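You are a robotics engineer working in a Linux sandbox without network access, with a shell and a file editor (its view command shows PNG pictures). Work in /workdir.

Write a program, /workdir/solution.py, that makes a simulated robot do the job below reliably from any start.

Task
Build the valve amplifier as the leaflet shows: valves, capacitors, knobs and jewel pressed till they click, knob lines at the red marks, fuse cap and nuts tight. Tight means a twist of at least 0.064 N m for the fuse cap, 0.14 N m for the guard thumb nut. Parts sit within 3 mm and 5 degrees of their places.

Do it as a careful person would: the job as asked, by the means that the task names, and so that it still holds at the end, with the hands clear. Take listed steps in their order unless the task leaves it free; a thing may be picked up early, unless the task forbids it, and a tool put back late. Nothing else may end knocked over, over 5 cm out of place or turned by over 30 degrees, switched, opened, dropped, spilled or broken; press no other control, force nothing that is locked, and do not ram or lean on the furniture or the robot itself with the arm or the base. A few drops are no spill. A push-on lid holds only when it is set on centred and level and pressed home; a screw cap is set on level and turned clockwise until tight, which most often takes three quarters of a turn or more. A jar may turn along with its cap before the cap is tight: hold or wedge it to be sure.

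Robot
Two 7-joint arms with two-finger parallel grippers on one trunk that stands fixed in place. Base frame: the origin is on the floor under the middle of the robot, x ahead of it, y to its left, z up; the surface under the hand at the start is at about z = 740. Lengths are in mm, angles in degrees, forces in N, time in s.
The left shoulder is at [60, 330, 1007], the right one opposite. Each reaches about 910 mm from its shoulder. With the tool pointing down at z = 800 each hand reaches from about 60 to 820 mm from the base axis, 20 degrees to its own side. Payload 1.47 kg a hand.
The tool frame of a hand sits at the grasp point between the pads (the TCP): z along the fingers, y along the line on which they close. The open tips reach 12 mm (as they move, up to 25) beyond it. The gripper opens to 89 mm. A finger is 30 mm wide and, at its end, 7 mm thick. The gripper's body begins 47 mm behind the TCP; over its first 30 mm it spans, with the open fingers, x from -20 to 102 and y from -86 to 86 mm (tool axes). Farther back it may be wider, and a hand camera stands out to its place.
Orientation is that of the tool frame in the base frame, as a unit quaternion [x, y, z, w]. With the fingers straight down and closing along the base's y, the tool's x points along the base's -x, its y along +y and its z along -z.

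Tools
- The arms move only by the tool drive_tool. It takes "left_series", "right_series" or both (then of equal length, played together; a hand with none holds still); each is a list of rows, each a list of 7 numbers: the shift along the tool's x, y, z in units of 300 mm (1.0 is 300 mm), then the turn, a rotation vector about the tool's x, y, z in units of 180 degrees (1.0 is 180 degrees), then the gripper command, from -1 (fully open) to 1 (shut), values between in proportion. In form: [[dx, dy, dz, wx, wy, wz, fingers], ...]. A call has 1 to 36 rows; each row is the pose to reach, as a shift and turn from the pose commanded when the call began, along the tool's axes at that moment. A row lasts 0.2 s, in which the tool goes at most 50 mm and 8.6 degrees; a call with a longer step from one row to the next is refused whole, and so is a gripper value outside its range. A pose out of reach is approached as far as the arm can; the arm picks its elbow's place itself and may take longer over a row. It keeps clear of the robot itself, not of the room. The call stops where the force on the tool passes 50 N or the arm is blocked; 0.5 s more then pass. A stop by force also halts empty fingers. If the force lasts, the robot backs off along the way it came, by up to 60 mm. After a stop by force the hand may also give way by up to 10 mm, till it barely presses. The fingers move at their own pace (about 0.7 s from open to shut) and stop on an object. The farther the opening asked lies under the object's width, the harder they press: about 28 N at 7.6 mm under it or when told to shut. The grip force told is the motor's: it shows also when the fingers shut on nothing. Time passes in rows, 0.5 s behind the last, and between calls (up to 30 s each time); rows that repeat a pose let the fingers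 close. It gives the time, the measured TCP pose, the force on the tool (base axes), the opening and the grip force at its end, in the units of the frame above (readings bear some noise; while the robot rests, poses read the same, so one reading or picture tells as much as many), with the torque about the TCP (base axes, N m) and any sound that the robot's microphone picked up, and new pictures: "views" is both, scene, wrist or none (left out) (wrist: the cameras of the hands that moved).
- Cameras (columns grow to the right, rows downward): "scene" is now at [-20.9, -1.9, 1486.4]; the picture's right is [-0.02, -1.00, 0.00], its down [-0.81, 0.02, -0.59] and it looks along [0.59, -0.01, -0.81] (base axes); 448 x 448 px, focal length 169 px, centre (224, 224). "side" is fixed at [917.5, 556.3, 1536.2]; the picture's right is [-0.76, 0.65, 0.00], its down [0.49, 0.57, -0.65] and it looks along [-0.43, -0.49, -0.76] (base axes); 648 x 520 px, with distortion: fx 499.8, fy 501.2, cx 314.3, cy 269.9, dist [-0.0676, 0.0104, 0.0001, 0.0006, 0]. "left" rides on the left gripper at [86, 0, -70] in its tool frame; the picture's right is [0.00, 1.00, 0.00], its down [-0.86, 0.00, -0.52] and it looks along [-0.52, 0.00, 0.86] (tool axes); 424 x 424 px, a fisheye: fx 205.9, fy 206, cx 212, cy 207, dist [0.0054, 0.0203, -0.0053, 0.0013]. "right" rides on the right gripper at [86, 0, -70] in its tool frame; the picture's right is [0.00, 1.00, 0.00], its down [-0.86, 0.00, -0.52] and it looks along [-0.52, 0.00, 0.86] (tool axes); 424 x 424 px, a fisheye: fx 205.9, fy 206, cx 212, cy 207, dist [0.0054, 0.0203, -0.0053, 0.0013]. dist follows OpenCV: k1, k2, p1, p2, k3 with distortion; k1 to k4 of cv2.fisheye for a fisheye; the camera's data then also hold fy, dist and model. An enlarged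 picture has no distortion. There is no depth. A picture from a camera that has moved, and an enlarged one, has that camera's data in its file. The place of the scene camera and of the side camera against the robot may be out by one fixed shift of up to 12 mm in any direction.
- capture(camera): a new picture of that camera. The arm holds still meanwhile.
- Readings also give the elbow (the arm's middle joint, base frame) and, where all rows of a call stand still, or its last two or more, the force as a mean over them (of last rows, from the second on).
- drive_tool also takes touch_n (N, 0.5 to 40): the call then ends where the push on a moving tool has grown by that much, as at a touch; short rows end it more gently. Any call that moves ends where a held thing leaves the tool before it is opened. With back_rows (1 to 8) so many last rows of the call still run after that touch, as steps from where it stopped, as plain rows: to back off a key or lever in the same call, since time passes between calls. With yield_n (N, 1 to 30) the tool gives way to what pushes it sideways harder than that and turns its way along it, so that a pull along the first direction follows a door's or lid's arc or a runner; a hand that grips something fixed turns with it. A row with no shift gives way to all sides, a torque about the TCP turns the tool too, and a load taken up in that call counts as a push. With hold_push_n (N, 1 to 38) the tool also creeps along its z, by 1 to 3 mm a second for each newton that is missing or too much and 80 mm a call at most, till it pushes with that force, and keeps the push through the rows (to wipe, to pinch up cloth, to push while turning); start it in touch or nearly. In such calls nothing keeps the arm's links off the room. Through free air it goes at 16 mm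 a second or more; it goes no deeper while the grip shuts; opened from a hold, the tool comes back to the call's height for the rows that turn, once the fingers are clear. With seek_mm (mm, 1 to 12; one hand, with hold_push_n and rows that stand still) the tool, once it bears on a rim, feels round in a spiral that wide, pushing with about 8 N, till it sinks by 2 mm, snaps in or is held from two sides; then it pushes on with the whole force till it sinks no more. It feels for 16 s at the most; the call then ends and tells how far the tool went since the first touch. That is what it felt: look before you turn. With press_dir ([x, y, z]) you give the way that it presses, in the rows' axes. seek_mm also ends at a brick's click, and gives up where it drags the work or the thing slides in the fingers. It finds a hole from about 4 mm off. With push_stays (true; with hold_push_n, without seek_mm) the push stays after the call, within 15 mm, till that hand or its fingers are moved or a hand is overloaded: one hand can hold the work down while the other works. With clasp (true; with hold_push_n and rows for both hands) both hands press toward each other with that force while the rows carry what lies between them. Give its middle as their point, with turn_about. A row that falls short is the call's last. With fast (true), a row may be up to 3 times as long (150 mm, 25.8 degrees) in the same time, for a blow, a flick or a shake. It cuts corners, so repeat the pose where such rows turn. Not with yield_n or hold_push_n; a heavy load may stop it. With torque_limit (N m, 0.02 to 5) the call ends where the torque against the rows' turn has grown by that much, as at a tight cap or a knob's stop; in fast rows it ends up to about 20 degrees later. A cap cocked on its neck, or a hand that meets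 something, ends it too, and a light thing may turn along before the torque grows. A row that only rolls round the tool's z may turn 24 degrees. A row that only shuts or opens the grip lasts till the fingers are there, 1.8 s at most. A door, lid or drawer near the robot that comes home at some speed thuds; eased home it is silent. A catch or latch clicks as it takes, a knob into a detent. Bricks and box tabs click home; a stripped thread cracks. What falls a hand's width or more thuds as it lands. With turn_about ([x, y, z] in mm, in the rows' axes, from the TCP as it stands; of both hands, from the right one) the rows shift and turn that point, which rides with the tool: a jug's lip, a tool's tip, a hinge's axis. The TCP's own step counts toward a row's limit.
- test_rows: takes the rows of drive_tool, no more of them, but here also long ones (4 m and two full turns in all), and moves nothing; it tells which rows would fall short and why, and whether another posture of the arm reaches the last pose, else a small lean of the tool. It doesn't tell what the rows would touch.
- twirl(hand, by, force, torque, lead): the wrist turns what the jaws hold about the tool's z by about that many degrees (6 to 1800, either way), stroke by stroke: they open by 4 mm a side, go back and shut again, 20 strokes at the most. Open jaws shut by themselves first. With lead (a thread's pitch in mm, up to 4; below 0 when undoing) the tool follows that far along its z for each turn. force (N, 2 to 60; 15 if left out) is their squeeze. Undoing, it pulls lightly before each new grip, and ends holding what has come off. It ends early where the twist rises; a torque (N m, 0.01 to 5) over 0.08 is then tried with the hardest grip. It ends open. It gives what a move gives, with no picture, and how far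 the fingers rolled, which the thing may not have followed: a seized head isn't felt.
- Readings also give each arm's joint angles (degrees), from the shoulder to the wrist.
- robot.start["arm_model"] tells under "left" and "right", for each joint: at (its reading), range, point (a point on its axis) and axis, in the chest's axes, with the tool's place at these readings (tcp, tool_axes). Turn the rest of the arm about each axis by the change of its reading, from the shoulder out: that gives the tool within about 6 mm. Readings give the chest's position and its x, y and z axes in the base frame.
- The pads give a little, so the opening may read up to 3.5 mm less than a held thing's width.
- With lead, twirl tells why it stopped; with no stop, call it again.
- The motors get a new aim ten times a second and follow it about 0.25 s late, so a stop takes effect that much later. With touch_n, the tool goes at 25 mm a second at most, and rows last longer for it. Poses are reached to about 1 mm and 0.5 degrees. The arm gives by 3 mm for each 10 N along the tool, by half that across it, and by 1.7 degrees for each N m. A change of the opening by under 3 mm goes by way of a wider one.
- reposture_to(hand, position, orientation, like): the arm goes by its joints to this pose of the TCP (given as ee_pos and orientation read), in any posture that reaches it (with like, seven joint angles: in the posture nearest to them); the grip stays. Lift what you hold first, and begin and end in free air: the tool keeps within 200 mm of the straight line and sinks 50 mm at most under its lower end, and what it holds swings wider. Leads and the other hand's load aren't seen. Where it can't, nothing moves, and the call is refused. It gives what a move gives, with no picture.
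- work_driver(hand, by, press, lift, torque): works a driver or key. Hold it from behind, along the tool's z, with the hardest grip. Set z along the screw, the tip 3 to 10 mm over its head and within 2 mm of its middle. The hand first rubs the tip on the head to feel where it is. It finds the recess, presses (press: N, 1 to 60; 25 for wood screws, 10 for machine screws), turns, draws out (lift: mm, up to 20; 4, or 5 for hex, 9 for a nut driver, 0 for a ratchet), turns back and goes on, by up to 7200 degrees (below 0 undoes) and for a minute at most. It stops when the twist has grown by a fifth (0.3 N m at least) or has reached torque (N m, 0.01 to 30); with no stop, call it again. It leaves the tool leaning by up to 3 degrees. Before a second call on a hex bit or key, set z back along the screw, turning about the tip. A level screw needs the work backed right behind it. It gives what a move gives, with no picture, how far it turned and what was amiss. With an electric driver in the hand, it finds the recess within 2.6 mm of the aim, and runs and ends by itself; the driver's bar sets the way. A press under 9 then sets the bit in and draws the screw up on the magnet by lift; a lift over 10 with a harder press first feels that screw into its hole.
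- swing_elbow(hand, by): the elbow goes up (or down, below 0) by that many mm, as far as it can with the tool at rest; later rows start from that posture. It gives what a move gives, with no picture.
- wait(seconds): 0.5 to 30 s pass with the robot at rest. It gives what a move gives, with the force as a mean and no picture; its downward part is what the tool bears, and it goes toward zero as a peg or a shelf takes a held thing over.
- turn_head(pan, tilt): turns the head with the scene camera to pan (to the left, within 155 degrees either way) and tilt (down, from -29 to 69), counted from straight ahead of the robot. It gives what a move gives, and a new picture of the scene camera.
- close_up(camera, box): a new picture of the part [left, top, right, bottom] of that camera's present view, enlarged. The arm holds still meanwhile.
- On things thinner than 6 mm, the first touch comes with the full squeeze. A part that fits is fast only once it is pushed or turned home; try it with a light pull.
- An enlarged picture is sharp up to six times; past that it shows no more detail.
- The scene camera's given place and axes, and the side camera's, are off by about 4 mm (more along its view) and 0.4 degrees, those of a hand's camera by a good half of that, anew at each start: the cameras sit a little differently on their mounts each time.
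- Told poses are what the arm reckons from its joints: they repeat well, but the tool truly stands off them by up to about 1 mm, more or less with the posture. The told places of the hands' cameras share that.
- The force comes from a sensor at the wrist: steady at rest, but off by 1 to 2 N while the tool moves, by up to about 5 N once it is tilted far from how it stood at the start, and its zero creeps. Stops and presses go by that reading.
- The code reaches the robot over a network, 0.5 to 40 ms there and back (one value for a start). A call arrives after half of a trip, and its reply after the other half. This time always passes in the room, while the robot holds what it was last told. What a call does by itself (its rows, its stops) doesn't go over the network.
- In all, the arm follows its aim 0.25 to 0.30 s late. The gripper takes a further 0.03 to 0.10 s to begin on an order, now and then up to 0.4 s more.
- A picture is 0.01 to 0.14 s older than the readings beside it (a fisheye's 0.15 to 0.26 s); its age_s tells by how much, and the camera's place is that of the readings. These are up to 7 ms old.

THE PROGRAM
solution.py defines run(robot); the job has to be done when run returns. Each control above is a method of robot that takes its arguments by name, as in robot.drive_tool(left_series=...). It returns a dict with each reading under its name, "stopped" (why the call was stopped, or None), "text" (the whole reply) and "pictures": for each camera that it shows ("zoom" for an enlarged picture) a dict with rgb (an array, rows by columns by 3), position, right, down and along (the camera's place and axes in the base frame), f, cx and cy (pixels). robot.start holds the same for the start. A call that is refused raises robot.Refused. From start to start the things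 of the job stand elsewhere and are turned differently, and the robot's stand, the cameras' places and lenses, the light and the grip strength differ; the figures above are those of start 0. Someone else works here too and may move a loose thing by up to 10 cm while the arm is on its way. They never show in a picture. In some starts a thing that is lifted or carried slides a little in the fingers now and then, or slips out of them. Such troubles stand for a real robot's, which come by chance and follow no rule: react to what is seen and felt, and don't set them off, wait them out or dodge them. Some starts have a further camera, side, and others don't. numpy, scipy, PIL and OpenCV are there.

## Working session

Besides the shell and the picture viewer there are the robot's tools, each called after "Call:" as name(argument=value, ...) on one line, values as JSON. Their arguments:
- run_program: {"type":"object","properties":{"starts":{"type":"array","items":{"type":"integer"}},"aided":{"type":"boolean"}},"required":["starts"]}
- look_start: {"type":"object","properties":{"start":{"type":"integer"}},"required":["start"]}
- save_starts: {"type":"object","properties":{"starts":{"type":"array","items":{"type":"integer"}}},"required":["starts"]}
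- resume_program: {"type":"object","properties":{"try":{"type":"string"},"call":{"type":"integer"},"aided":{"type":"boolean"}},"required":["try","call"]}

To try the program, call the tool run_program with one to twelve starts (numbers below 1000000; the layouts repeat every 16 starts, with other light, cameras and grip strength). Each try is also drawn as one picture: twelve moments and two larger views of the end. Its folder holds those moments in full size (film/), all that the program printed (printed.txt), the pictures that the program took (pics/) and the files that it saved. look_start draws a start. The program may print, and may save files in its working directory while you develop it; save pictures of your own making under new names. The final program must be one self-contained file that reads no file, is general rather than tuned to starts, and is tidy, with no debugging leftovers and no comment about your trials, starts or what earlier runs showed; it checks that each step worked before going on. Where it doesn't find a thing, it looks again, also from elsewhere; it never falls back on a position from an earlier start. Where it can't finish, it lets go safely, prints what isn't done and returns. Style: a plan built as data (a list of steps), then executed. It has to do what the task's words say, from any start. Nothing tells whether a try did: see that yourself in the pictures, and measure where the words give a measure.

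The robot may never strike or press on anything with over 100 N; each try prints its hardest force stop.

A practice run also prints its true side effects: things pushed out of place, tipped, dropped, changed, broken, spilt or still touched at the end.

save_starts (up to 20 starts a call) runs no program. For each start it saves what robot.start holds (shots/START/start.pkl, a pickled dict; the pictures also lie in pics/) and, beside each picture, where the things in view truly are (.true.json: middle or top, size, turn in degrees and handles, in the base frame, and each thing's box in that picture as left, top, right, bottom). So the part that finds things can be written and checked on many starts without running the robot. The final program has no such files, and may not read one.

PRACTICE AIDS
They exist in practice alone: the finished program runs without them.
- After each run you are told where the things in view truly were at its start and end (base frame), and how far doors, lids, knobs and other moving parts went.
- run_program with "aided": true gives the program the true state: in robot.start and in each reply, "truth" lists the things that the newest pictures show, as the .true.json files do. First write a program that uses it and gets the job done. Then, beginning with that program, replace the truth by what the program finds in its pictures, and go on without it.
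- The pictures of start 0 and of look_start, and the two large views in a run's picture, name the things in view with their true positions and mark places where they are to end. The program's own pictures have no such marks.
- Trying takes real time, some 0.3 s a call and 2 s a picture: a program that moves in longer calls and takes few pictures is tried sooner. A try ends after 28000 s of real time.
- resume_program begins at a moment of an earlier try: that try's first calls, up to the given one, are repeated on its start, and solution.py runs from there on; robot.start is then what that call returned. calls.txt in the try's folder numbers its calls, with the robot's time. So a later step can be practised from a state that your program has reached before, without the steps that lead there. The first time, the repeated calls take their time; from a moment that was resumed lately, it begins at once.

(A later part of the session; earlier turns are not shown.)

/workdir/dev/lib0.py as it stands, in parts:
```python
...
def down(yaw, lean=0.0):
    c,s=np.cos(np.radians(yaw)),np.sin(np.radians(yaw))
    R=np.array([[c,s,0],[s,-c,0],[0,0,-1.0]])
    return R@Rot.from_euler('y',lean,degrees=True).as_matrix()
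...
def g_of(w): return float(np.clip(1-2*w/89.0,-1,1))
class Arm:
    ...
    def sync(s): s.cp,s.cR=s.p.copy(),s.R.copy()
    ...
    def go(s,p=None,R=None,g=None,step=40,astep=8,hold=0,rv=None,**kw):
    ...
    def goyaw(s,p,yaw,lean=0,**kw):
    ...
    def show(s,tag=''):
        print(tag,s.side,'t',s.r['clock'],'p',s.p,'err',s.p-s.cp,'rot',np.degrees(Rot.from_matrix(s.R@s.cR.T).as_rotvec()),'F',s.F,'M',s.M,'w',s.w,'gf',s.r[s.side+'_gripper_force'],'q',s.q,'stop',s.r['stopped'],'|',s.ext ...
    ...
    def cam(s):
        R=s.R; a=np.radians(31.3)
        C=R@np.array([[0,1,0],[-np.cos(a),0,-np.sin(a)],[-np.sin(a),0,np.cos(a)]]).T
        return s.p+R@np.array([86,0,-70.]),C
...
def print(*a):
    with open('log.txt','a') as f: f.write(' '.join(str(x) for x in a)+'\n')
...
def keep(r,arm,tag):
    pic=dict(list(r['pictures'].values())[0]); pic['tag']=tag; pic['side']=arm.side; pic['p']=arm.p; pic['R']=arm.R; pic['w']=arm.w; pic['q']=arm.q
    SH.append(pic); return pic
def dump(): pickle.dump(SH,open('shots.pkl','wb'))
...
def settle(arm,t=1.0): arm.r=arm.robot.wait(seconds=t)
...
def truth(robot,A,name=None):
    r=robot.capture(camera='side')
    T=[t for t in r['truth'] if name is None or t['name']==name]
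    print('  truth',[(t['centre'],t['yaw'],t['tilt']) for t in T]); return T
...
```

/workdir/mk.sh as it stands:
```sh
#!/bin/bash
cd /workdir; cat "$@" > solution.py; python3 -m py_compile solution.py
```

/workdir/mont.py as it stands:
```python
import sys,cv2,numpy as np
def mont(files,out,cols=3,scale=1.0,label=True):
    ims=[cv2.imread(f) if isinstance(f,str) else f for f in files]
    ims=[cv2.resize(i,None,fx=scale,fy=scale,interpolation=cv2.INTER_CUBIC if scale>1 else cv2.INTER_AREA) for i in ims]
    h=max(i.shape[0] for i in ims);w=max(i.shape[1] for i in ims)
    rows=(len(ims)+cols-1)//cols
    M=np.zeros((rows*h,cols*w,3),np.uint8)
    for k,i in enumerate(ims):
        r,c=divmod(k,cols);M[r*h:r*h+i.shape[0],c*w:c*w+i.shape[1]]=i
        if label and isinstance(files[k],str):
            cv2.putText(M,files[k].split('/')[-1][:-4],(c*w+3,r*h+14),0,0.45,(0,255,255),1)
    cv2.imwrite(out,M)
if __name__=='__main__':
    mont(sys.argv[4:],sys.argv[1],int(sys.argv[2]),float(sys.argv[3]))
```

```bash
cd /workdir; D=$(ls -d runs/* | tail -1); grep -E "^(right_joint|right_elbow|grip|drag|lift|down|turn|  truth)" $D/log.txt | sed -E 's/ q \[[^]]*\]//; s/(left|right) joints allow[^]]*\]//; s/  +/ /g; s/ right t [0-9.]+//' | cut -c1-200
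python3 - <<EOF
import pickle,cv2,numpy as np
np.set_printoptions(precision=2,suppress=True,linewidth=200)
S=pickle.load(open('$D/shots.pkl','rb'))
def ortho(p,pos):
    xs=np.arange(-40,40,.2);X,Y=np.meshgrid(xs,xs);P=np.stack([X+514,Y-91,0*X+789],-1)
    C=np.array([p['right'],p['down'],p['along']]).T;v=(P-pos)@C
    return cv2.GaussianBlur(cv2.remap(p['rgb'][...,1].astype(np.float32),(p['cx']+p['f']*v[...,0]/v[...,2]).astype(np.float32),(p['cy']+p['f']*v[...,1]/v[...,2]).astype(np.float32),1),(0,0),1.5)
ref=ortho(S[0],S[0]['position']);hp=lambda a:a-cv2.GaussianBlur(a,(0,0),8)
for p in S:
    pos=S[0]['position']+[0,0,p['position'][2]-S[0]['position'][2]]
    o=ortho(p,pos);W=np.eye(2,3,dtype=np.float32);m=np.zeros((400,400),np.uint8);m[60:340,60:340]=1
    try:_,W=cv2.findTransformECC(hp(ref),hp(o),W,cv2.MOTION_TRANSLATION,(3,50,1e-5),m,1)
    except Exception: pass
    print(p['tag'][:12].ljust(12),'cmd',p['cp']-S[0]['cp'],'tcp',p['p']-S[0]['p'],'cam',p['position']-S[0]['position'],'seen',-W[:,2]*.2)
EOF
```

```text
right_joint angles: [41.6, -15.2, -26.7, 121.9, -7.1, 71.8, -162.2]
right_elbow: [51.9, -369.0, 1301.9]
grip p [450.7 25.7 832.8] err [ 0.69 0.82 -0.2 ] rot [-0.05 -0.25 0.07] F [0.5 3.3 0. ] M [-0.42 -0.25 -0.21] w 52.0 gf 27.8 stop None | 
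drag p [450.5 25.6 832.9] err [ 5.49 0.72 -0.1 ] rot [ 0.14 -0.55 0.07] F [ 9.8 6. -0.1] M [-0.21 -0.14 0.02] w 52.0 gf 27.7 stop None | 
drag p [448.5 25. 833. ] err [8.49 0.12 0. ] rot [ 0.12 -0.92 0.32] F [12.8 5.2 0. ] M [-0.25 -0.3 0.43] w 52.0 gf 27.7 stop None | 
drag p [444.8 24.2 833. ] err [ 9.79 -0.68 0. ] rot [ 0.07 -1.17 0.55] F [15.6 3.8 0. ] M [ 0.21 -0.25 0.88] w 52.0 gf 27.6 stop None | 
drag p [440.6 23.1 833.5] err [10.59 -1.78 0.5 ] rot [ 0.15 -1.03 0.8 ] F [16.5 2.1 0.5] M [ 0.35 -0.14 1.05] w 52.0 gf 27.4 stop None | 
drag p [435.6 22.7 833.8] err [10.59 -2.18 0.8 ] rot [ 0.04 -1.06 0.66] F [16.7 2.1 0.1] M [-0.15 -0.17 0.91] w 52.0 gf 27.8 stop None | 
drag p [430.5 22.2 833.8] err [10.49 -2.68 0.8 ] rot [ 0.04 -1.06 0.66] F [16.2 0.6 -0.1] M [ 0.42 -0.35 0.91] w 52.0 gf 28.0 stop None | 
drag p [426.5 22. 834.3] err [11.49 -2.88 1.3 ] rot [ 0.15 -1.03 0.55] F [16.2 0.6 0.2] M [ 0.12 -0.18 0.97] w 52.0 gf 28.2 stop None | 
drag p [422.5 21.6 834.3] err [12.49 -3.28 1.3 ] rot [ 0.07 -1.17 0.43] F [18.2 -0.4 0. ] M [-0.18 -0.24 0.86] w 52.0 gf 28.1 stop None | 
 truth [([455.0, -30.0, 815.0], 30.0, 0)]
lift p [420.1 21.7 834.4] err [10.09 -3.18 -0.6 ] rot [ 0.01 -0.94 0.55] F [14.4 -0.8 -1.7] M [-0.13 -0.24 0.79] w 52.0 gf 28.2 stop None | 
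lift p [418.9 21.5 834.6] err [ 8.89 -3.38 -2.4 ] rot [-0.08 -0.61 0.55] F [13.2 0.6 -5.5] M [ 0.57 -0.24 0.95] w 52.0 gf 27.6 stop None | 
lift p [416.4 21.6 834.8] err [ 6.39 -3.28 -4.2 ] rot [-0.22 -0.53 0.66] F [11.8 1. -8.3] M [-0.18 -0.28 0.65] w 52.0 gf 28.2 stop None | 
lift p [415.7 21.4 835.2] err [ 5.69 -3.48 -5.8 ] rot [-0.25 -0.42 0.66] F [ 12.2 1.4 -10.4] M [ 0.26 -0.14 0.74] w 52.0 gf 28.2 stop None | 
lift p [414.8 21.4 835.2] err [ 4.79 -3.48 -7.8 ] rot [-0.3 -0.2 0.8] F [ 10. 2.2 -12.8] M [ 0.02 -0.12 0.88] w 52.0 gf 27.6 stop None | 
lift p [413. 21. 835.4] err [ 2.99 -3.88 -9.6 ] rot [-0.47 -0. 0.8 ] F [ 8.8 0.7 -14.9] M [ 0. -0.15 0.79] w 52.0 gf 27.7 stop None | 
 truth [([446.0, -30.0, 815.0], 30.0, 0)]
down p [413. 21.1 835.4] err [ 2.99 -3.78 2.4 ] rot [-0.58 -0.03 0.8 ] F [-0.3 -8.4 7.8] M [0.32 0.11 0.91] w 52.0 gf 28.1 stop None | 
turn p [353.1 34.1 833.5] err [0. 0. 0.] rot [0. 0. 0.] F [-18.5 9.1 7. ] M [0.11 0.34 0.07] w 13.5 gf 25.1 stop stopped in row 20 (right hand): the held thing left the tool; the commanded pose is now
 truth [([429.0, -28.0, 815.0], 25.0, 0)]
 truth [([431.0, -30.0, 815.0], 25.0, 0)]
0            cmd [0. 0. 0.] tcp [0. 0. 0.] cam [0. 0. 0.] seen [-0. -0.]
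[0.3, 0, 0]  cmd [0.3 0.  0. ] tcp [0. 0. 0.] cam [0. 0. 0.] seen [-0.   -0.01]
[0.3, 0, 0]  cmd [0.6 0.  0. ] tcp [ 1.  -0.2  0.1] cam [1.4 0.  0. ] seen [ 1.1  -0.06]
[0.3, 0, 0]  cmd [0.9 0.  0. ] tcp [ 1.  -0.2  0.1] cam [1.3 0.  0. ] seen [ 1.   -0.08]
[0.3, 0, 0]  cmd [1.2 0.  0. ] tcp [ 1.  -0.2  0.1] cam [1.3 0.  0. ] seen [ 0.99 -0.05]
[0.3, 0, 0]  cmd [1.5 0.  0. ] tcp [2.1 0.9 0.1] cam [2.2 1.1 0.1] seen [0.3  4.85]
[-0.3, 0, 0] cmd [1.2 0.  0. ] tcp [2.  0.8 0.1] cam [2.2 1.1 0.1] seen [ 5.13 37.94]
[-0.3, 0, 0] cmd [0.9 0.  0. ] tcp [ 1.  -0.1  0.1] cam [1. 0. 0.] seen [ 0.88 -0.3 ]
[-0.3, 0, 0] cmd [0.6 0.  0. ] tcp [1.1 0.  0.1] cam [1.1 0.1 0. ] seen [ 0.96 -0.03]
[-0.3, 0, 0] cmd [0.3 0.  0. ] tcp [1.1 0.  0.1] cam [1.1 0.1 0. ] seen [ 0.96 -0.04]
[-0.3, 0, 0] cmd [0. 0. 0.] tcp [-0.1  0.   0. ] cam [0.1 0.  0.1] seen [-0.02 -0.15]
[0, 0.3, 0]  cmd [0.  0.3 0. ] tcp [0.  0.  0.1] cam [0.2 0.  0.2] seen [ 0.09 -0.12]
[0, 0.3, 0]  cmd [0.  0.6 0. ] tcp [0.1 1.  0.2] cam [0.3 1.2 0.1] seen [0.13 1.1 ]
[0, 0.3, 0]  cmd [0.  0.9 0. ] tcp [0.  0.8 0.2] cam [0.3 1.1 0.1] seen [0.11 0.89]
[0, 0.3, 0]  cmd [0.  1.2 0. ] tcp [0.1 0.9 0.2] cam [0.3 1.1 0.1] seen [0.1  0.91]
[0, 0.3, 0]  cmd [0.  1.5 0. ] tcp [0.  1.8 0.3] cam [0.2 2.1 0.1] seen [2.48 1.95]
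[0, -0.3, 0] cmd [0.  1.2 0. ] tcp [0.  1.6 0.3] cam [0.2 2.  0.1] seen [0.07 1.83]
[0, -0.3, 0] cmd [0.  0.9 0. ] tcp [0.  0.8 0.1] cam [0.3 0.8 0. ] seen [0.09 0.73]
[0, -0.3, 0] cmd [0.  0.6 0. ] tcp [0.1 0.8 0.1] cam [0.3 0.9 0. ] seen [0.09 0.95]
[0, -0.3, 0] cmd [0.  0.3 0. ] tcp [0.  0.9 0.1] cam [0.3 0.9 0. ] seen [0.08 0.97]
[0, -0.3, 0] cmd [0. 0. 0.] tcp [ 0.  -0.3  0. ] cam [ 0.3 -0.1  0. ] seen [ 0.04 -0.29]
[0, 0, -2]   cmd [ 0.  0. -2.] tcp [ 0.1 -0.1 -2.2] cam [ 0.3  0.3 -2.1] seen [ 0.08 -0.02]
[0, 0, -2]   cmd [ 0.  0. -4.] tcp [ 0.1 -0.1 -4.3] cam [ 0.4  0.2 -4. ] seen [ 0.36 -0.05]
[0, 0, -2]   cmd [ 0.  0. -6.] tcp [ 0.3  0.  -6.3] cam [ 0.6  0.2 -6.3] seen [0.43 0.14]
[0, 0, -2]   cmd [ 0.  0. -8.] tcp [ 0.6  0.1 -8.1] cam [ 0.9  0.3 -8.4] seen [0.58 0.28]
[0, 0, -2]   cmd [  0.   0. -10.] tcp [ 0.5 -0.1 -9.4] cam [ 0.8  0.2 -9.4] seen [0.55 0.21]
[0, 0, 2]    cmd [ 0.  0. -8.] tcp [ 0.6  0.1 -8. ] cam [ 0.8  0.2 -8. ] seen [0.64 0.14]
[0, 0, 2]    cmd [ 0.  0. -6.] tcp [ 0.5  0.  -6.1] cam [ 0.6  0.1 -6.2] seen [0.46 0.18]
[0, 0, 2]    cmd [ 0.  0. -4.] tcp [ 0.4 -0.2 -4.2] cam [ 0.6  0.1 -4.1] seen [0.39 0.07]
[0, 0, 2]    cmd [ 0.  0. -2.] tcp [ 0.7  0.  -2.1] cam [ 0.7  0.  -1.9] seen [ 0.49 -0.02]
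[0, 0, 2]    cmd [0. 0. 0.] tcp [0.4 0.  0. ] cam [0.9 0.2 0. ] seen [0.57 0.09]
wait         cmd [0. 0. 0.] tcp [ 0.4 -0.1 -0.1] cam [ 0.8  0.2 -0.1] seen [0.49 0.02]
wait         cmd [0. 0. 0.] tcp [ 0.3 -0.1 -0.1] cam [ 0.8  0.2 -0.1] seen [0.48 0.02]
wait         cmd [0. 0. 0.] tcp [ 0.4 -0.1 -0.1] cam [ 0.8  0.2 -0.1] seen [0.47 0.03]
```

```bash
cd /workdir; cat > dev/e5.py <<'EOF'
def run(robot):
    L,R=Arm(robot,'left'),Arm(robot,'right')
    c=np.array([479.1,-27.6,740]); cy=29
    Rc=Rot.from_euler('z',cy,degrees=True).as_matrix()
    W=lambda x,y,z: c+Rc@np.array([x,y,z])
    L.go([350,400,1050])
    R.goyaw(W(0,-70,200),cy-90);R.go(W(0,-70,115));settle(R)
    p0=R.p;c0=R.cp.copy();R0=R.R;C0=R.cR.copy()
    for d in ([.15,0,0],[-.15,0,0],[0,0,-.2]):
        o=[]
        for k in range(16):
            R.go(R.cp+d);o.append(np.r_[R.cp-c0,R.p-p0])
        print(d);print(np.array(o).T[[int(np.abs(d).argmax()),3,4,5]])
    o=[]
    for k in range(12):
        R.go(R=Rot.from_euler('x',0.1,degrees=True).as_matrix()@R.cR);o.append(np.r_[np.degrees(Rot.from_matrix(R.R@R0.T).as_rotvec()),R.p-p0])
    print(np.array(o).T)
    R.go(R.cp+[0,0,100]);R.sync()
    R.goyaw(W(0,60,230),cy+90,g=g_of(85));R.go(W(0,60,49+18+19),step=20,hold=2);R.go(g=1,hold=1);R.show('grip')
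    for k in range(4):
        R.go(R.cp+[-25,0,0],step=4);R.show('drag');truth(robot,R,'amplifier chassis')
    for k in range(5):
        R.go(R.cp+[-6,-8,0],Rot.from_euler('z',10,degrees=True).as_matrix()@R.cR,step=5,astep=2);R.show('turn');truth(robot,R,'amplifier chassis')
    R.go(g=-1,hold=1);R.go(R.cp+[0,0,150])
EOF
./mk.sh dev/lib0.py dev/e5.py
```

```text
(no output)
```

Call:
run_program(starts=[0], aided=true)

```text
start 0: the program ran to its end; ended at 90 s after 90 calls; force stops 0; side effects: none; picture: runs/007_start0/film.png
truly, at the start (base frame, mm): amplifier chassis middle [479.0, -28.0, 815.0], turned 29.0 degrees; guard plate middle [700.0, 285.0, 757.0], turned -90.0 degrees; transformer cover middle [612.0, 360.0, 771.0], turned -90.0 degrees; fuse middle [542.0, 200.0, 762.0], turned -90.0 degrees; spacer sleeve middle [620.0, 260.0, 788.0], turned -90.0 degrees; spacer sleeve middle [620.0, 200.0, 788.0], turned -90.0 degrees; fuse cap middle [420.0, 210.0, 751.0], turned 145.0 degrees; guard thumb nut middle [530.0, 361.0, 753.0], turned -24.0 degrees; guard thumb nut middle [452.0, 350.0, 747.0], turned -78.0 degrees; large valve middle [662.0, -260.0, 782.0], turned -62.0 degrees; small valve middle [589.0, -262.0, 773.0], turned -107.0 degrees; capacitor middle [593.0, -379.0, 773.0], turned 74.0 degrees; pointer knob middle [519.0, -266.0, 755.0], turned -57.0 degrees; large valve middle [812.0, -312.0, 776.0], turned -162.0 degrees; small valve middle [594.0, -336.0, 773.0], turned -32.0 degrees; capacitor middle [750.0, -347.0, 767.0], turned 61.0 degrees
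truly, at the end (base frame, mm): amplifier chassis middle [366.0, -43.0, 815.0], turned 57.0 degrees; guard plate middle [700.0, 285.0, 757.0], turned -90.0 degrees; transformer cover middle [612.0, 360.0, 771.0], turned -90.0 degrees; fuse middle [542.0, 200.0, 762.0], turned -90.0 degrees; spacer sleeve middle [620.0, 260.0, 788.0], turned -90.0 degrees; spacer sleeve middle [620.0, 200.0, 788.0], turned -90.0 degrees; fuse cap middle [420.0, 210.0, 751.0], turned 145.0 degrees; guard thumb nut middle [530.0, 361.0, 753.0], turned -24.0 degrees; guard thumb nut middle [452.0, 350.0, 747.0], turned -78.0 degrees; large valve middle [662.0, -260.0, 782.0], turned -62.0 degrees; small valve middle [589.0, -262.0, 773.0], turned -107.0 degrees; capacitor middle [593.0, -379.0, 773.0], turned 74.0 degrees; pointer knob middle [519.0, -266.0, 755.0], turned -57.0 degrees; large valve middle [812.0, -312.0, 776.0], turned -162.0 degrees; small valve middle [594.0, -336.0, 773.0], turned -32.0 degrees; capacitor middle [750.0, -347.0, 767.0], turned 61.0 degrees
```

```bash
cd /workdir; D=$(ls -d runs/* | tail -1); cat $D/log.txt | sed -E 's/ q \[[^]]*\]//; s/(left|right) joints allow[^]]*\]//; s/  +/ /g; s/ right t [0-9.]+//' | cut -c1-200
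```

```text
[0.15, 0, 0]
[[ 0.15 0.3 0.45 0.6 0.75 0.9 1.05 1.2 1.35 1.5 1.65 1.8 1.95 2.1 2.25 2.4 ]
 [ 0. 0. 1.1 1. 1. 1. 1. 1. 1. 1.8 1.8 1.8 1.8 1.8 1.8 1.8 ]
 [ 0. -0.1 0. 0. 0. 0. 0. 0. 0. 0.1 0. 0. 0. 0. 0. 0. ]
 [ 0. 0. 0. 0. 0. 0. 0. 0. 0. -0.2 -0.2 -0.2 -0.2 -0.2 -0.2 -0.2 ]]
[-0.15, 0, 0]
[[ 2.25 2.1 1.95 1.8 1.65 1.5 1.35 1.2 1.05 0.9 0.75 0.6 0.45 0.3 0.15 0. ]
 [ 1.8 1.8 1.8 1.8 1.8 1.8 1.8 1.8 0.6 0.7 0.7 0.7 0.7 0.7 0.7 0.1 ]
 [ 0. 0. 0. 0. 0. 0. 0. 0. -0.1 -0.1 -0.1 -0.1 -0.1 -0.1 -0.1 1.3 ]
 [-0.2 -0.2 -0.2 -0.2 -0.2 -0.2 -0.2 -0.2 -0.1 -0.1 -0.1 -0.1 -0.1 -0.1 -0.1 -0.1 ]]
[0, 0, -0.2]
[[-0.2 -0.4 -0.6 -0.8 -1. -1.2 -1.4 -1.6 -1.8 -2. -2.2 -2.4 -2.6 -2.8 -3. -3.2]
 [ 0.1 0.1 0.1 0.1 -0.1 -0.1 -0.1 -0.1 -0.1 -0.2 -0.2 -0.2 -0.2 -0.2 -0.2 -0.2]
 [ 1. 1. 1. 1. 1.1 1.1 1.1 1.1 1.1 0.9 1. 1. 1. 1. 0.9 1. ]
 [-0.1 -0.1 -0.1 -0.1 -1.3 -1.1 -1.1 -1.2 -1.2 -2.4 -2.3 -2.3 -2.3 -2.3 -3.3 -3.2]]
[[ 0. 0. 0.57 0.57 0.57 0.57 0.57 1.02 1.02 1.02 1.02 1.02]
 [ 0. 0. 0.06 0.06 0.06 0.06 0.06 -0.07 -0.07 -0.07 -0.07 -0.07]
 [ 0. 0. -0.06 -0.06 -0.06 -0.06 -0.06 -0.06 -0.06 -0.06 -0.06 -0.06]
 [-0.2 -0.2 -0.2 -0.1 -0.1 -0.1 -0.1 -0.1 -0.1 -0.1 -0.1 -0.1 ]
 [ 1. 1. 0.9 0.7 0.7 0.7 0.7 0.7 0.6 0.6 0.6 0.6 ]
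 [-3.2 -3.2 -3.1 -3. -3.1 -3.1 -3.1 -3. -3. -3.1 -3. -3. ]]
grip p [449.8 25. 825.6] err [-0.21 0.12 -0.4 ] rot [-0.26 0.02 0.07] F [-2.6 -0.3 0.5] M [ 0.11 -0.51 -0.08] w 66.0 gf 27.9 stop None | 
drag p [433.4 24.1 825.9] err [ 8.39 -0.78 -0.1 ] rot [-0.13 -0.45 1.16] F [15.9 2.1 0.1] M [-0.08 0.64 1.01] w 66.5 gf 28.1 stop None | 
 truth [([464.0, -28.0, 815.0], 31.0, 0)]
drag p [408.2 23.9 826.1] err [ 8.19 -0.98 0.1 ] rot [-0.19 -0.55 1.1 ] F [14.5 0.5 -0.1] M [ 0.02 -0.54 0.85] w 67.2 gf 28.0 stop None | 
 truth [([442.0, -28.0, 815.0], 32.0, 0)]
drag p [383.4 24. 826.4] err [ 8.39 -0.88 0.4 ] rot [-0.13 -0.45 1.16] F [14.3 1.8 -0.1] M [ 0.06 -0.24 0.93] w 68.0 gf 27.7 stop None | 
 truth [([419.0, -28.0, 815.0], 34.0, 0)]
drag p [358.3 24.8 826.4] err [ 8.29 -0.08 0.4 ] rot [-0.19 -0.55 1.16] F [15.3 0.8 -0.1] M [-0.05 0.26 0.94] w 68.8 gf 27.8 stop None | 
 truth [([395.0, -28.0, 815.0], 35.0, 0)]
turn p [349.6 20.7 827.6] err [5.59 3.82 1.6 ] rot [ 0.27 -0.51 -1.31] F [10. 6.2 1. ] M [ 0.11 0.1 -0.58] w 66.0 gf 28.1 stop None | 
 truth [([388.0, -29.0, 815.0], 38.0, 0)]
turn p [342.2 12.2 827.3] err [4.19 3.32 1.3 ] rot [ 0.17 -0.19 -2.54] F [ 6.1 8.8 -7.5] M [ 0.2 -0.01 -0.91] w 68.5 gf 28.1 stop None | 
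 truth [([383.0, -33.0, 815.0], 42.0, 0)]
turn p [335.7 3.5 826.7] err [3.69 2.62 0.7 ] rot [ 0.19 -0.17 -3.08] F [ 4.3 5.6 -3.3] M [ 0.35 -0.14 -1.8 ] w 71.5 gf 28.2 stop None | 
 truth [([378.0, -37.0, 815.0], 47.0, 0)]
turn p [329.7 -5. 826. ] err [3.69 2.12 0. ] rot [ 0.3 -0.29 -3.13] F [ 3.8 4.9 -4.4] M [ 0.27 0.02 -1.55] w 74.8 gf 28.1 stop None | 
 truth [([373.0, -40.0, 815.0], 52.0, 0)]
turn p [323.5 -12.6 825.4] err [ 3.49 2.52 -0.6 ] rot [ 0.22 -0.14 -2.67] F [ 3.4 4.3 -2.3] M [-0.01 -0.02 -1.44] w 77.2 gf 27.7 stop None | 
 truth [([366.0, -43.0, 815.0], 57.0, 0)]
```

```bash
cd /workdir
cat > dev/e6.py <<'EOF'
def run(robot):
    L,R=Arm(robot,'left'),Arm(robot,'right')
    R.go([350,-450,1050])
    r=robot.turn_head(pan=15,tilt=25);cam=r['pictures']['scene'];c=cam['position'];d=cam['along'];dn=cam['down'];rt=cam['right']
    for name,x,g in (('front',-d,-1),('front',-d,g_of(25)),('side',rt,g_of(25))):
        Rt=np.array([x,np.cross(dn,x),dn]).T
        L.go(c+d*480+dn*110,Rt,g=g,hold=4);L.show()
        f=cam['f'];h=f*190/480
        pic=keep(robot.close_up(camera='scene',box=[224-h,224-h,224+h,224+h]),L,name)
        keep(robot.capture(camera='left'),L,'own')
    dump()
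EOF
./mk.sh dev/lib0.py dev/e6.py
```

```text
(no output)
```

Call:
run_program(starts=[3])

```text
start 3: the program ran to its end; ended at 13 s after 11 calls; force stops 0; side effects: none; picture: runs/008_start3/film.png
truly, at the start (base frame, mm): amplifier chassis middle [589.0, -117.0, 815.0], turned 10.0 degrees; guard plate middle [716.0, 208.0, 757.0], turned -86.0 degrees; transformer cover middle [630.0, 255.0, 771.0], turned 15.0 degrees; fuse middle [565.0, 111.0, 762.0], turned -86.0 degrees; spacer sleeve middle [639.0, 177.0, 788.0], turned -86.0 degrees; spacer sleeve middle [643.0, 117.0, 788.0], turned -86.0 degrees; fuse cap middle [390.0, 76.0, 751.0], turned -145.0 degrees; guard thumb nut middle [399.0, 345.0, 747.0], turned -90.0 degrees; guard thumb nut middle [428.0, 301.0, 747.0], turned 47.0 degrees; large valve middle [732.0, -273.0, 776.0], turned 72.0 degrees; small valve middle [647.0, -281.0, 767.0], turned 67.0 degrees; capacitor middle [598.0, -497.0, 773.0], turned -11.0 degrees; pointer knob middle [522.0, -345.0, 755.0], turned -24.0 degrees; large valve middle [671.0, -451.0, 782.0], turned 127.0 degrees; small valve middle [583.0, -437.0, 773.0], turned -91.0 degrees; capacitor middle [779.0, -460.0, 767.0], turned 162.0 degrees
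truly, at the end (base frame, mm): amplifier chassis middle [589.0, -117.0, 815.0], turned 10.0 degrees; guard plate middle [716.0, 208.0, 757.0], turned -86.0 degrees; transformer cover middle [630.0, 255.0, 771.0], turned 15.0 degrees; fuse middle [565.0, 111.0, 762.0], turned -86.0 degrees; spacer sleeve middle [639.0, 177.0, 788.0], turned -86.0 degrees; spacer sleeve middle [643.0, 117.0, 788.0], turned -86.0 degrees; fuse cap middle [390.0, 76.0, 751.0], turned -145.0 degrees; guard thumb nut middle [399.0, 345.0, 747.0], turned -90.0 degrees; guard thumb nut middle [428.0, 301.0, 747.0], turned 47.0 degrees; large valve middle [732.0, -273.0, 776.0], turned 72.0 degrees; small valve middle [647.0, -281.0, 767.0], turned 67.0 degrees; capacitor middle [598.0, -497.0, 773.0], turned -11.0 degrees; pointer knob middle [522.0, -345.0, 755.0], turned -24.0 degrees; large valve middle [671.0, -451.0, 782.0], turned 127.0 degrees; small valve middle [583.0, -437.0, 773.0], turned -91.0 degrees; capacitor middle [779.0, -460.0, 767.0], turned 162.0 degrees
```

```bash
cd /workdir; D=$(ls -d runs/* | tail -1); cut -c1-200 $D/log.txt; python3 - <<EOF
import pickle,cv2,numpy as np
from mont import mont
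S=pickle.load(open('$D/shots.pkl','rb'));ims=[]
for p in S:
    if p['tag']=='own':continue
    k=2;h=np.arange(-130,130,1/k);z=np.arange(-260,40,1/k);H,Z=np.meshgrid(h,z)
    P=np.stack([0*H,H,Z] if p['tag']=='front' else [H,0*H,Z],-1)@p['R'].T+p['p']
    C=np.array([p['right'],p['down'],p['along']]).T;v=(P-p['position'])@C
    im=cv2.remap(p['rgb'],(p['cx']+p['f']*v[...,0]/v[...,2]).astype(np.float32),(p['cy']+p['f']*v[...,1]/v[...,2]).astype(np.float32),1)[:,:,::-1].copy()
    im=np.clip(255*(im/255.)**.7,0,255).astype(np.uint8)
    for a in range(-120,121,20):
        cv2.putText(im,str(a),((a+130)*k-10,10),0,.35,(0,255,255))
        for b in range(-240,40,20): cv2.circle(im,((a+130)*k,(b+260)*k),1,(0,255,0),-1)
    for b in range(-240,40,20): cv2.putText(im,str(b),(0,(b+260)*k+4),0,.35,(0,255,255))
    ims.append(im)
mont(ims,'v/a.png',3)
EOF
```

```text
 left t 6.5 p [ 373.3  127.  1229.8] err [ 0.06 -0.56 -0.77] rot [-0.07 -0.06 -0.05] F [ 0.3  0.1 -0.5] M [-0.04  0.07  0.  ] w 88.7 gf 0.0 q [  22.2    5.1   -1.2   66.4   18.6  127.7 -135.2] stop No
 left t 8.8 p [ 372.8  127.9 1229.8] err [-0.44  0.34 -0.77] rot [-0.07 -0.06 -0.05] F [ 0.3 -0.2 -0.2] M [ 0.02  0.06 -0.01] w 24.8 gf 0.1 q [  22.2    5.    -1.3   66.6   18.5  127.7 -135.3] stop No
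 left t 12.7 p [ 372.9  127.2 1230.1] err [-0.34 -0.36 -0.47] rot [-0.15 -0.26 -0.17] F [ 0.3 -0.1 -0.3] M [-0.01  0.07 -0.01] w 24.8 gf 0.1 q [ 24.4   5.   -3.6  66.5  18.6 127.7 -45.5] stop None | l
```

View /workdir/v/a.png

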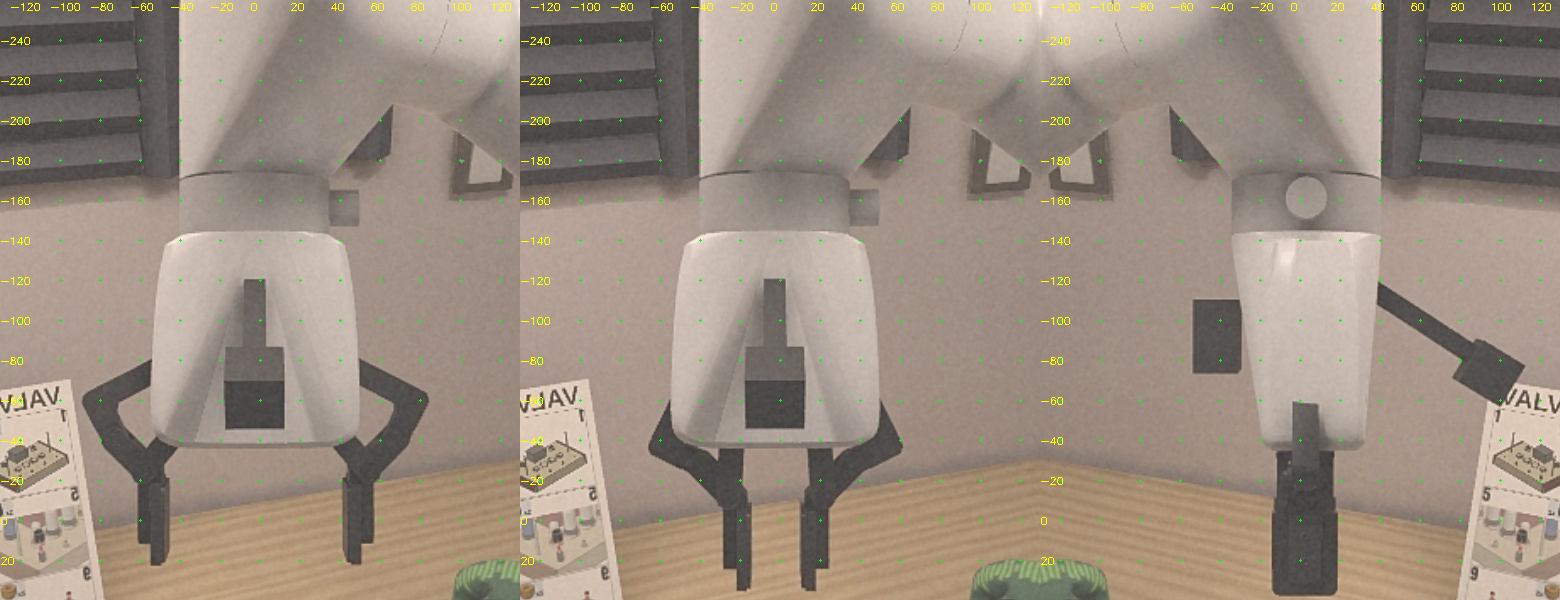

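```bash
cd /workdir
mkdir -p src; cat > src/a_geometry.py <<'EOF'
"""Builds the valve amplifier of the leaflet, part by part.

Lengths are in mm, angles in degrees, forces in N. Poses are 4 x 4 matrices in the base frame.
A part's own frame has its origin in the middle of its foot and z along its axis.
"""
from dataclasses import dataclass, field
from itertools import product

import cv2
import numpy as np
from scipy.spatial.transform import Rotation

TABLE = 740.0
UP = np.array([0.0, 0.0, 1.0])


class Trouble(Exception):
    """A step did not work."""


# ---------------------------------------------------------------- geometry

def wrap(angle):
    return (angle + 180.0) % 360.0 - 180.0


def unit(v):
    v = np.asarray(v, float)
    return v / np.maximum(np.linalg.norm(v, axis=-1, keepdims=True), 1e-9)


def bearing(v):
    return np.degrees(np.arctan2(v[1], v[0]))


def heading(angle):
    a = np.radians(angle)
    return np.stack([np.cos(a), np.sin(a), np.zeros_like(a, float)], -1)


def shift(x=0.0, y=0.0, z=0.0):
    pose = np.eye(4)
    pose[:3, 3] = x, y, z
    return pose


def turn(x=0.0, y=0.0, z=0.0):
    """The turn by this rotation vector."""
    pose = np.eye(4)
    pose[:3, :3] = cv2.Rodrigues(np.radians([x, y, z]))[0]
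    return pose


def turn_of(pose):
    return Rotation.from_matrix(pose[:3, :3]).as_rotvec(degrees=True)


def inverse(pose):
    return np.linalg.inv(pose)


def apply(pose, points):
    return np.asarray(points, float) @ pose[:3, :3].T + pose[:3, 3]


def standing(x, y, z, yaw=0.0):
    return shift(x, y, z) @ turn(z=yaw)


def yaw_of(pose):
    """The bearing of a pose's x axis, also when it leans about its y axis."""
    y = pose[:3, 1]
    return bearing(np.cross(y, UP if pose[2, 2] > 0 else -UP))


def tilt_of(pose):
    return np.degrees(np.arccos(np.clip(pose[2, 2], -1, 1)))


def downward(place, yaw, lean=0.0):
    """A tool pose with the camera toward yaw and the fingers leant that way from straight down."""
    return shift(*place) @ turn(z=yaw) @ turn(x=180) @ turn(y=lean)


EOF
cat > src/b_hand.py <<'EOF'
# ---------------------------------------------------------------- hands

OPEN = 89.0
CAMERA_MOUNT = shift(86, 0, -70) @ turn(y=-31.15) @ turn(z=90)
FISHEYE_F, FISHEYE_CENTRE, FISHEYE_K = 205.9, (212.0, 207.0), (0.0054, 0.0203, -0.0053, 0.0013)


def tip_reach(width):
    """How far the finger tips stand beyond the TCP at this opening."""
    return np.sqrt(55.0 ** 2 - (width / 2 - 9) ** 2) - 29.9


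def gripper_boxes(width):
    """Fingers, knuckles, body and camera as boxes (x0, x1, y0, y1, z0, z1) in the tool frame."""
    tip, inner = tip_reach(width), width / 2
    finger = [(16, inner, inner + 7, tip - 10, tip), (16, inner, inner + 14, tip - 46, tip - 10),
              (14, inner, inner + 25, tip - 56, tip - 46), (10, inner, inner + 40, tip - 66, tip - 56),
              (8, inner, min(inner + 51, 86), tip - 95, tip - 66)]
    boxes = [(-x, x, *sorted((s * y0, s * y1)), z0, z1) for x, y0, y1, z0, z1 in finger for s in (-1, 1)]
    return boxes + [(-23, 23, -52, 52, -80, -47), (-37, 37, -52, 52, -153, -80), (-60, -30, -22, 22, -120, -84),
                    (74, 110, -13, 13, -100, -66), (37, 80, -6, 6, -130, -90), (-45, 45, -45, 45, -200, -153)]


class Hand:
    """One arm with its gripper and camera."""

    def __init__(self, robot, readings, side):
        self.robot, self.readings, self.side = robot, readings, side
        self.sign = 1 if side == 'left' else -1
        self.shoulder = np.array(robot.start['arm_model'][side]['point'][0]) + robot.start['chest position']
        self.camera = CAMERA_MOUNT.copy()
        self.opening = OPEN
        self.sounds = ''

    def read(self, name):
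        return np.array(self.readings[f'{self.side}_{name}'], float)

    @property
    def pose(self):
        pose = shift(*self.read('ee_pos'))
        pose[:3, :3] = Rotation.from_quat(self.read('orientation')).as_matrix()
        return pose

    @property
    def place(self):
        return self.read('ee_pos')

    @property
    def width(self):
        return float(self.read('grip_width'))

    def call(self, control, **arguments):
        reply = getattr(self.robot, control)(**arguments)
        self.readings.update(reply)
        self.sounds += ' '.join(line for line in reply['text'].splitlines() if line.startswith('heard'))
        return reply

    def wrist(self, pose):
        """Where the wrist's centre lies at this tool pose."""
        axis = pose[:3, 2]
        flange = pose[:3, 3] - 247 * axis
        out = flange - self.shoulder
        return flange - 76 * unit(out - axis * (out @ axis))

    def spare_reach(self, pose):
        return 648.5 - np.linalg.norm(self.wrist(pose) - self.shoulder)

    def roll(self, pose):
        """About what the last joint reads at this tool pose, counted counterclockwise from above."""
        axis = pose[:3, 2]
        out = pose[:3, 3] - 247 * axis - self.wrist(pose)
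        return np.degrees(np.arctan2(-np.cross(out, pose[:3, 0]) @ axis, out @ pose[:3, 0]))

    def rows(self, steps):
        fingers = 1 - 2 * min(max(self.opening, 0.0), OPEN) / OPEN
        return [[*map(float, step[:3, 3] / 300), *map(float, turn_of(step) / 180), fingers] for step in steps]

    def drive(self, steps, **options):
        """Plays poses given in the tool's frame. Tells why it stopped, if it did."""
        return self.call('drive_tool', **{self.side + '_series': self.rows(steps)}, **options)['stopped']

    def follow(self, poses, **options):
        """Plays poses given in the base frame."""
        for first in range(0, len(poses), 20):
            here = inverse(self.pose)
            stopped = self.drive([here @ pose for pose in poses[first:first + 20]], **options)
            if stopped:
                return stopped
        return None

    def line(self, start, goal, step=45.0, spin=None):
        """Poses along a straight line. With spin the tool turns that far about the vertical on its way."""
        spin = 0.0 if spin is None else spin
        rest = turn_of(inverse(start) @ turn(z=-spin) @ goal)
        way = goal[:3, 3] - start[:3, 3]
        count = int(max(np.linalg.norm(way) / step, (abs(spin) + np.linalg.norm(rest)) / 7.5)) + 1
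        poses = []
        for part in np.arange(1, count + 1) / count:
            pose = turn(z=spin * part) @ start @ turn(*(rest * part))
            pose[:3, 3] = start[:3, 3] + way * part
            poses.append(pose)
        return poses

    def move(self, goal, step=45.0, rest=0, **options):
        return self.follow(self.line(self.pose, goal, step) + [goal] * rest, **options)

    def nudge(self, way, step=10.0, rest=0, **options):
        """Shifts the tool's aim by this much in the base frame; also of use while the tool bears on something."""
        local = self.pose[:3, :3].T @ np.asarray(way, float)
        count = min(int(np.ceil(np.linalg.norm(local) / step - 1e-6)), 36 - rest) or 1
        steps = [shift(*(local * k / count)) for k in range(1, count + 1)]
        return self.drive(steps + steps[-1:] * rest, **options)

    def set_opening(self, opening):
        self.opening = opening
        return self.drive([np.eye(4)] * 2)

    def spin_to(self, goal):
        """The turn about the vertical to this pose, the way round that the last joint allows."""
        here = self.pose
        short = wrap(yaw_of(goal) - yaw_of(here))
        swing = wrap(bearing(goal[:3, 3] - self.shoulder) - bearing(here[:3, 3] - self.shoulder))
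        joint = self.sign * self.read('joint angles')[6] - swing
        return min((short, short - 360, short + 360), key=lambda spin: abs(joint + spin))

    def raise_elbow(self):
        self.call('swing_elbow', hand=self.side, by=150)

    def picture(self, middle, radius):
        """An enlarged picture of the ball of this radius round a point, or None if that is out of view."""
        pose = self.pose
        ray = apply(inverse(pose @ self.camera), middle)
        if ray[2] < 0.5 * np.linalg.norm(ray):
            return None
        off_axis = np.arccos(ray[2] / np.linalg.norm(ray))
        bent = off_axis * (1 + sum(k * off_axis ** (2 * n + 2) for n, k in enumerate(FISHEYE_K)))
        centre = FISHEYE_CENTRE + FISHEYE_F * bent * unit(ray[:2])
        half = max(FISHEYE_F * np.arctan(radius / np.linalg.norm(ray)), 35.0)
        centre = np.clip(centre, half, 424 - half)
        reply = self.robot.close_up(camera=self.side, box=[int(round(v)) for v in (*(centre - half), *(centre + half))])
        return View(self, reply['pictures']['zoom'], pose)


EOF
cat > dev/debug.py <<'EOF'

import time, pickle
np.set_printoptions(precision=2, suppress=True, linewidth=200)
def log(*a):
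    with open('log.txt','a') as f: f.write(' '.join(str(x) for x in a)+'\n')
EOF
cat > dev/e7.py <<'EOF'
SH=[]
class View:
    def __init__(s,hand,pic,pose):
        SH.append(dict(pic=pic,pose=pose,side=hand.side,width=hand.width,tag=TAG[0]))
TAG=['']
def go(h,goal):
    st=h.follow(h.line(h.pose,goal,spin=h.spin_to(goal))+[goal]*3)
    log(h.side,h.readings['clock'],'err',h.place-goal[:3,3],turn_of(inverse(goal)@h.pose),'q',h.read('joint angles'),'roll',round(h.roll(goal)),'spare',round(h.spare_reach(goal)),st)
def station(h,x,y,z,yaw,lean):
    pose=downward((0,0,0),yaw,lean);pose[:3,3]=np.array([x,y,z])-apply(pose,CAMERA_MOUNT[:3,3]);return pose
def run(robot):
    rd=dict(robot.start);L,R=Hand(robot,rd,'left'),Hand(robot,rd,'right');truth={}
    def note():
        for t in robot.capture(camera=h.side).get('truth',[]): truth[(t['name'],tuple(t['centre']))]=t
    for h in (L,R):
        go(h,downward((380,h.sign*400,1050),180-h.sign*-20));h.raise_elbow();log(h.read('joint angles'))
    for h in (R,L):
        for x,y in ((470,430),(480,120),(740,130),(740,420)):
            TAG[0]='survey'
            go(h,station(h,x,h.sign*y+30,1075,0,31));c=(h.pose@h.camera)[:3,3]
            for dx,dy in product((-55,165),(-120,120)):
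                h.picture(np.array([c[0]+dx,c[1]+dy,TABLE]),135)
            note()
        go(h,downward((380,h.sign*400,1050),0,0))
    pickle.dump((SH,list(truth.values())),open('shots.pkl','wb'))
EOF
./mk.sh src/a_geometry.py src/b_hand.py dev/debug.py dev/e7.py
```

```text
(no output)
```

Call:
run_program(starts=[17,20], aided=true)

```text
start 17: the program ran to its end; ended at 43 s after 56 calls; force stops 0; side effects: none; picture: runs/009_start17/film.png
truly, at the start (base frame, mm): amplifier chassis middle [545.0, 20.0, 815.0], turned -90.0 degrees; guard plate middle [650.0, 335.0, 757.0], turned -90.0 degrees; transformer cover middle [778.0, 318.0, 765.0], turned -94.0 degrees; fuse middle [492.0, 250.0, 762.0], turned -90.0 degrees; spacer sleeve middle [570.0, 310.0, 788.0], turned -90.0 degrees; spacer sleeve middle [570.0, 250.0, 788.0], turned -90.0 degrees; fuse cap middle [533.0, 351.0, 757.0], turned 106.0 degrees; guard thumb nut middle [364.0, 404.0, 747.0], turned -171.0 degrees; guard thumb nut middle [413.0, 363.0, 747.0], turned 151.0 degrees; large valve middle [767.0, -287.0, 776.0], turned 131.0 degrees; small valve middle [565.0, -148.0, 752.0], turned 30.0 degrees; capacitor middle [609.0, -377.0, 773.0], turned 149.0 degrees; pointer knob middle [499.0, -221.0, 755.0], turned -61.0 degrees; large valve middle [641.0, -294.0, 782.0], turned -131.0 degrees; small valve middle [588.0, -327.0, 773.0], turned -117.0 degrees; capacitor middle [665.0, -354.0, 773.0], turned -64.0 degrees
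truly, at the end (base frame, mm): amplifier chassis middle [545.0, 20.0, 815.0], turned -90.0 degrees; guard plate middle [650.0, 335.0, 757.0], turned -90.0 degrees; transformer cover middle [778.0, 318.0, 765.0], turned -94.0 degrees; fuse middle [492.0, 250.0, 762.0], turned -90.0 degrees; spacer sleeve middle [570.0, 310.0, 788.0], turned -90.0 degrees; spacer sleeve middle [570.0, 250.0, 788.0], turned -90.0 degrees; fuse cap middle [533.0, 351.0, 757.0], turned 106.0 degrees; guard thumb nut middle [364.0, 404.0, 747.0], turned -171.0 degrees; guard thumb nut middle [413.0, 363.0, 747.0], turned 151.0 degrees; large valve middle [767.0, -287.0, 776.0], turned 131.0 degrees; small valve middle [565.0, -148.0, 752.0], turned 30.0 degrees; capacitor middle [609.0, -377.0, 773.0], turned 149.0 degrees; pointer knob middle [499.0, -221.0, 755.0], turned -61.0 degrees; large valve middle [641.0, -294.0, 782.0], turned -131.0 degrees; small valve middle [588.0, -327.0, 773.0], turned -117.0 degrees; capacitor middle [665.0, -354.0, 773.0], turned -64.0 degrees

start 20: the program ran to its end; ended at 53 s after 58 calls; force stops 0; side effects: none; picture: runs/009_start20/film.png
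truly, at the start (base frame, mm): amplifier chassis middle [557.0, -19.0, 815.0], turned -26.0 degrees; guard plate middle [800.0, 285.0, 757.0], turned -90.0 degrees; transformer cover middle [712.0, 360.0, 771.0], turned -90.0 degrees; spacer sleeve middle [720.0, 260.0, 788.0], turned -90.0 degrees; spacer sleeve middle [720.0, 200.0, 788.0], turned -90.0 degrees; fuse cap middle [540.0, 260.0, 751.0], turned -19.0 degrees; guard thumb nut middle [589.0, 497.0, 747.0], turned 76.0 degrees; guard thumb nut middle [450.0, 384.0, 747.0], turned 41.0 degrees; large valve middle [794.0, -95.0, 776.0], turned -137.0 degrees; small valve middle [688.0, -242.0, 773.0], turned -71.0 degrees; capacitor middle [725.0, -410.0, 774.0], turned -87.0 degrees; pointer knob middle [645.0, -270.0, 755.0], turned -57.0 degrees; large valve middle [937.0, -312.0, 776.0], turned 4.0 degrees; small valve middle [720.0, -340.0, 773.0], turned -32.0 degrees; capacitor middle [896.0, -408.0, 767.0], turned -25.0 degrees; pointer knob middle [672.0, -322.0, 755.0], turned 16.0 degrees
truly, at the end (base frame, mm): amplifier chassis middle [557.0, -19.0, 815.0], turned -26.0 degrees; guard plate middle [800.0, 285.0, 757.0], turned -90.0 degrees; transformer cover middle [712.0, 360.0, 771.0], turned -90.0 degrees; fuse middle [642.0, 200.0, 762.0], turned -90.0 degrees; spacer sleeve middle [720.0, 260.0, 788.0], turned -90.0 degrees; spacer sleeve middle [720.0, 200.0, 788.0], turned -90.0 degrees; fuse cap middle [540.0, 260.0, 751.0], turned -19.0 degrees; guard thumb nut middle [589.0, 497.0, 747.0], turned 76.0 degrees; guard thumb nut middle [450.0, 384.0, 747.0], turned 41.0 degrees; large valve middle [794.0, -95.0, 776.0], turned -137.0 degrees; small valve middle [688.0, -242.0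, 773.0], turned -71.0 degrees; capacitor middle [725.0, -410.0, 774.0], turned -87.0 degrees; pointer knob middle [645.0, -270.0, 755.0], turned -57.0 degrees; large valve middle [937.0, -312.0, 776.0], turned 4.0 degrees; small valve middle [720.0, -340.0, 773.0], turned -32.0 degrees; capacitor middle [896.0, -408.0, 767.0], turned -25.0 degrees
```

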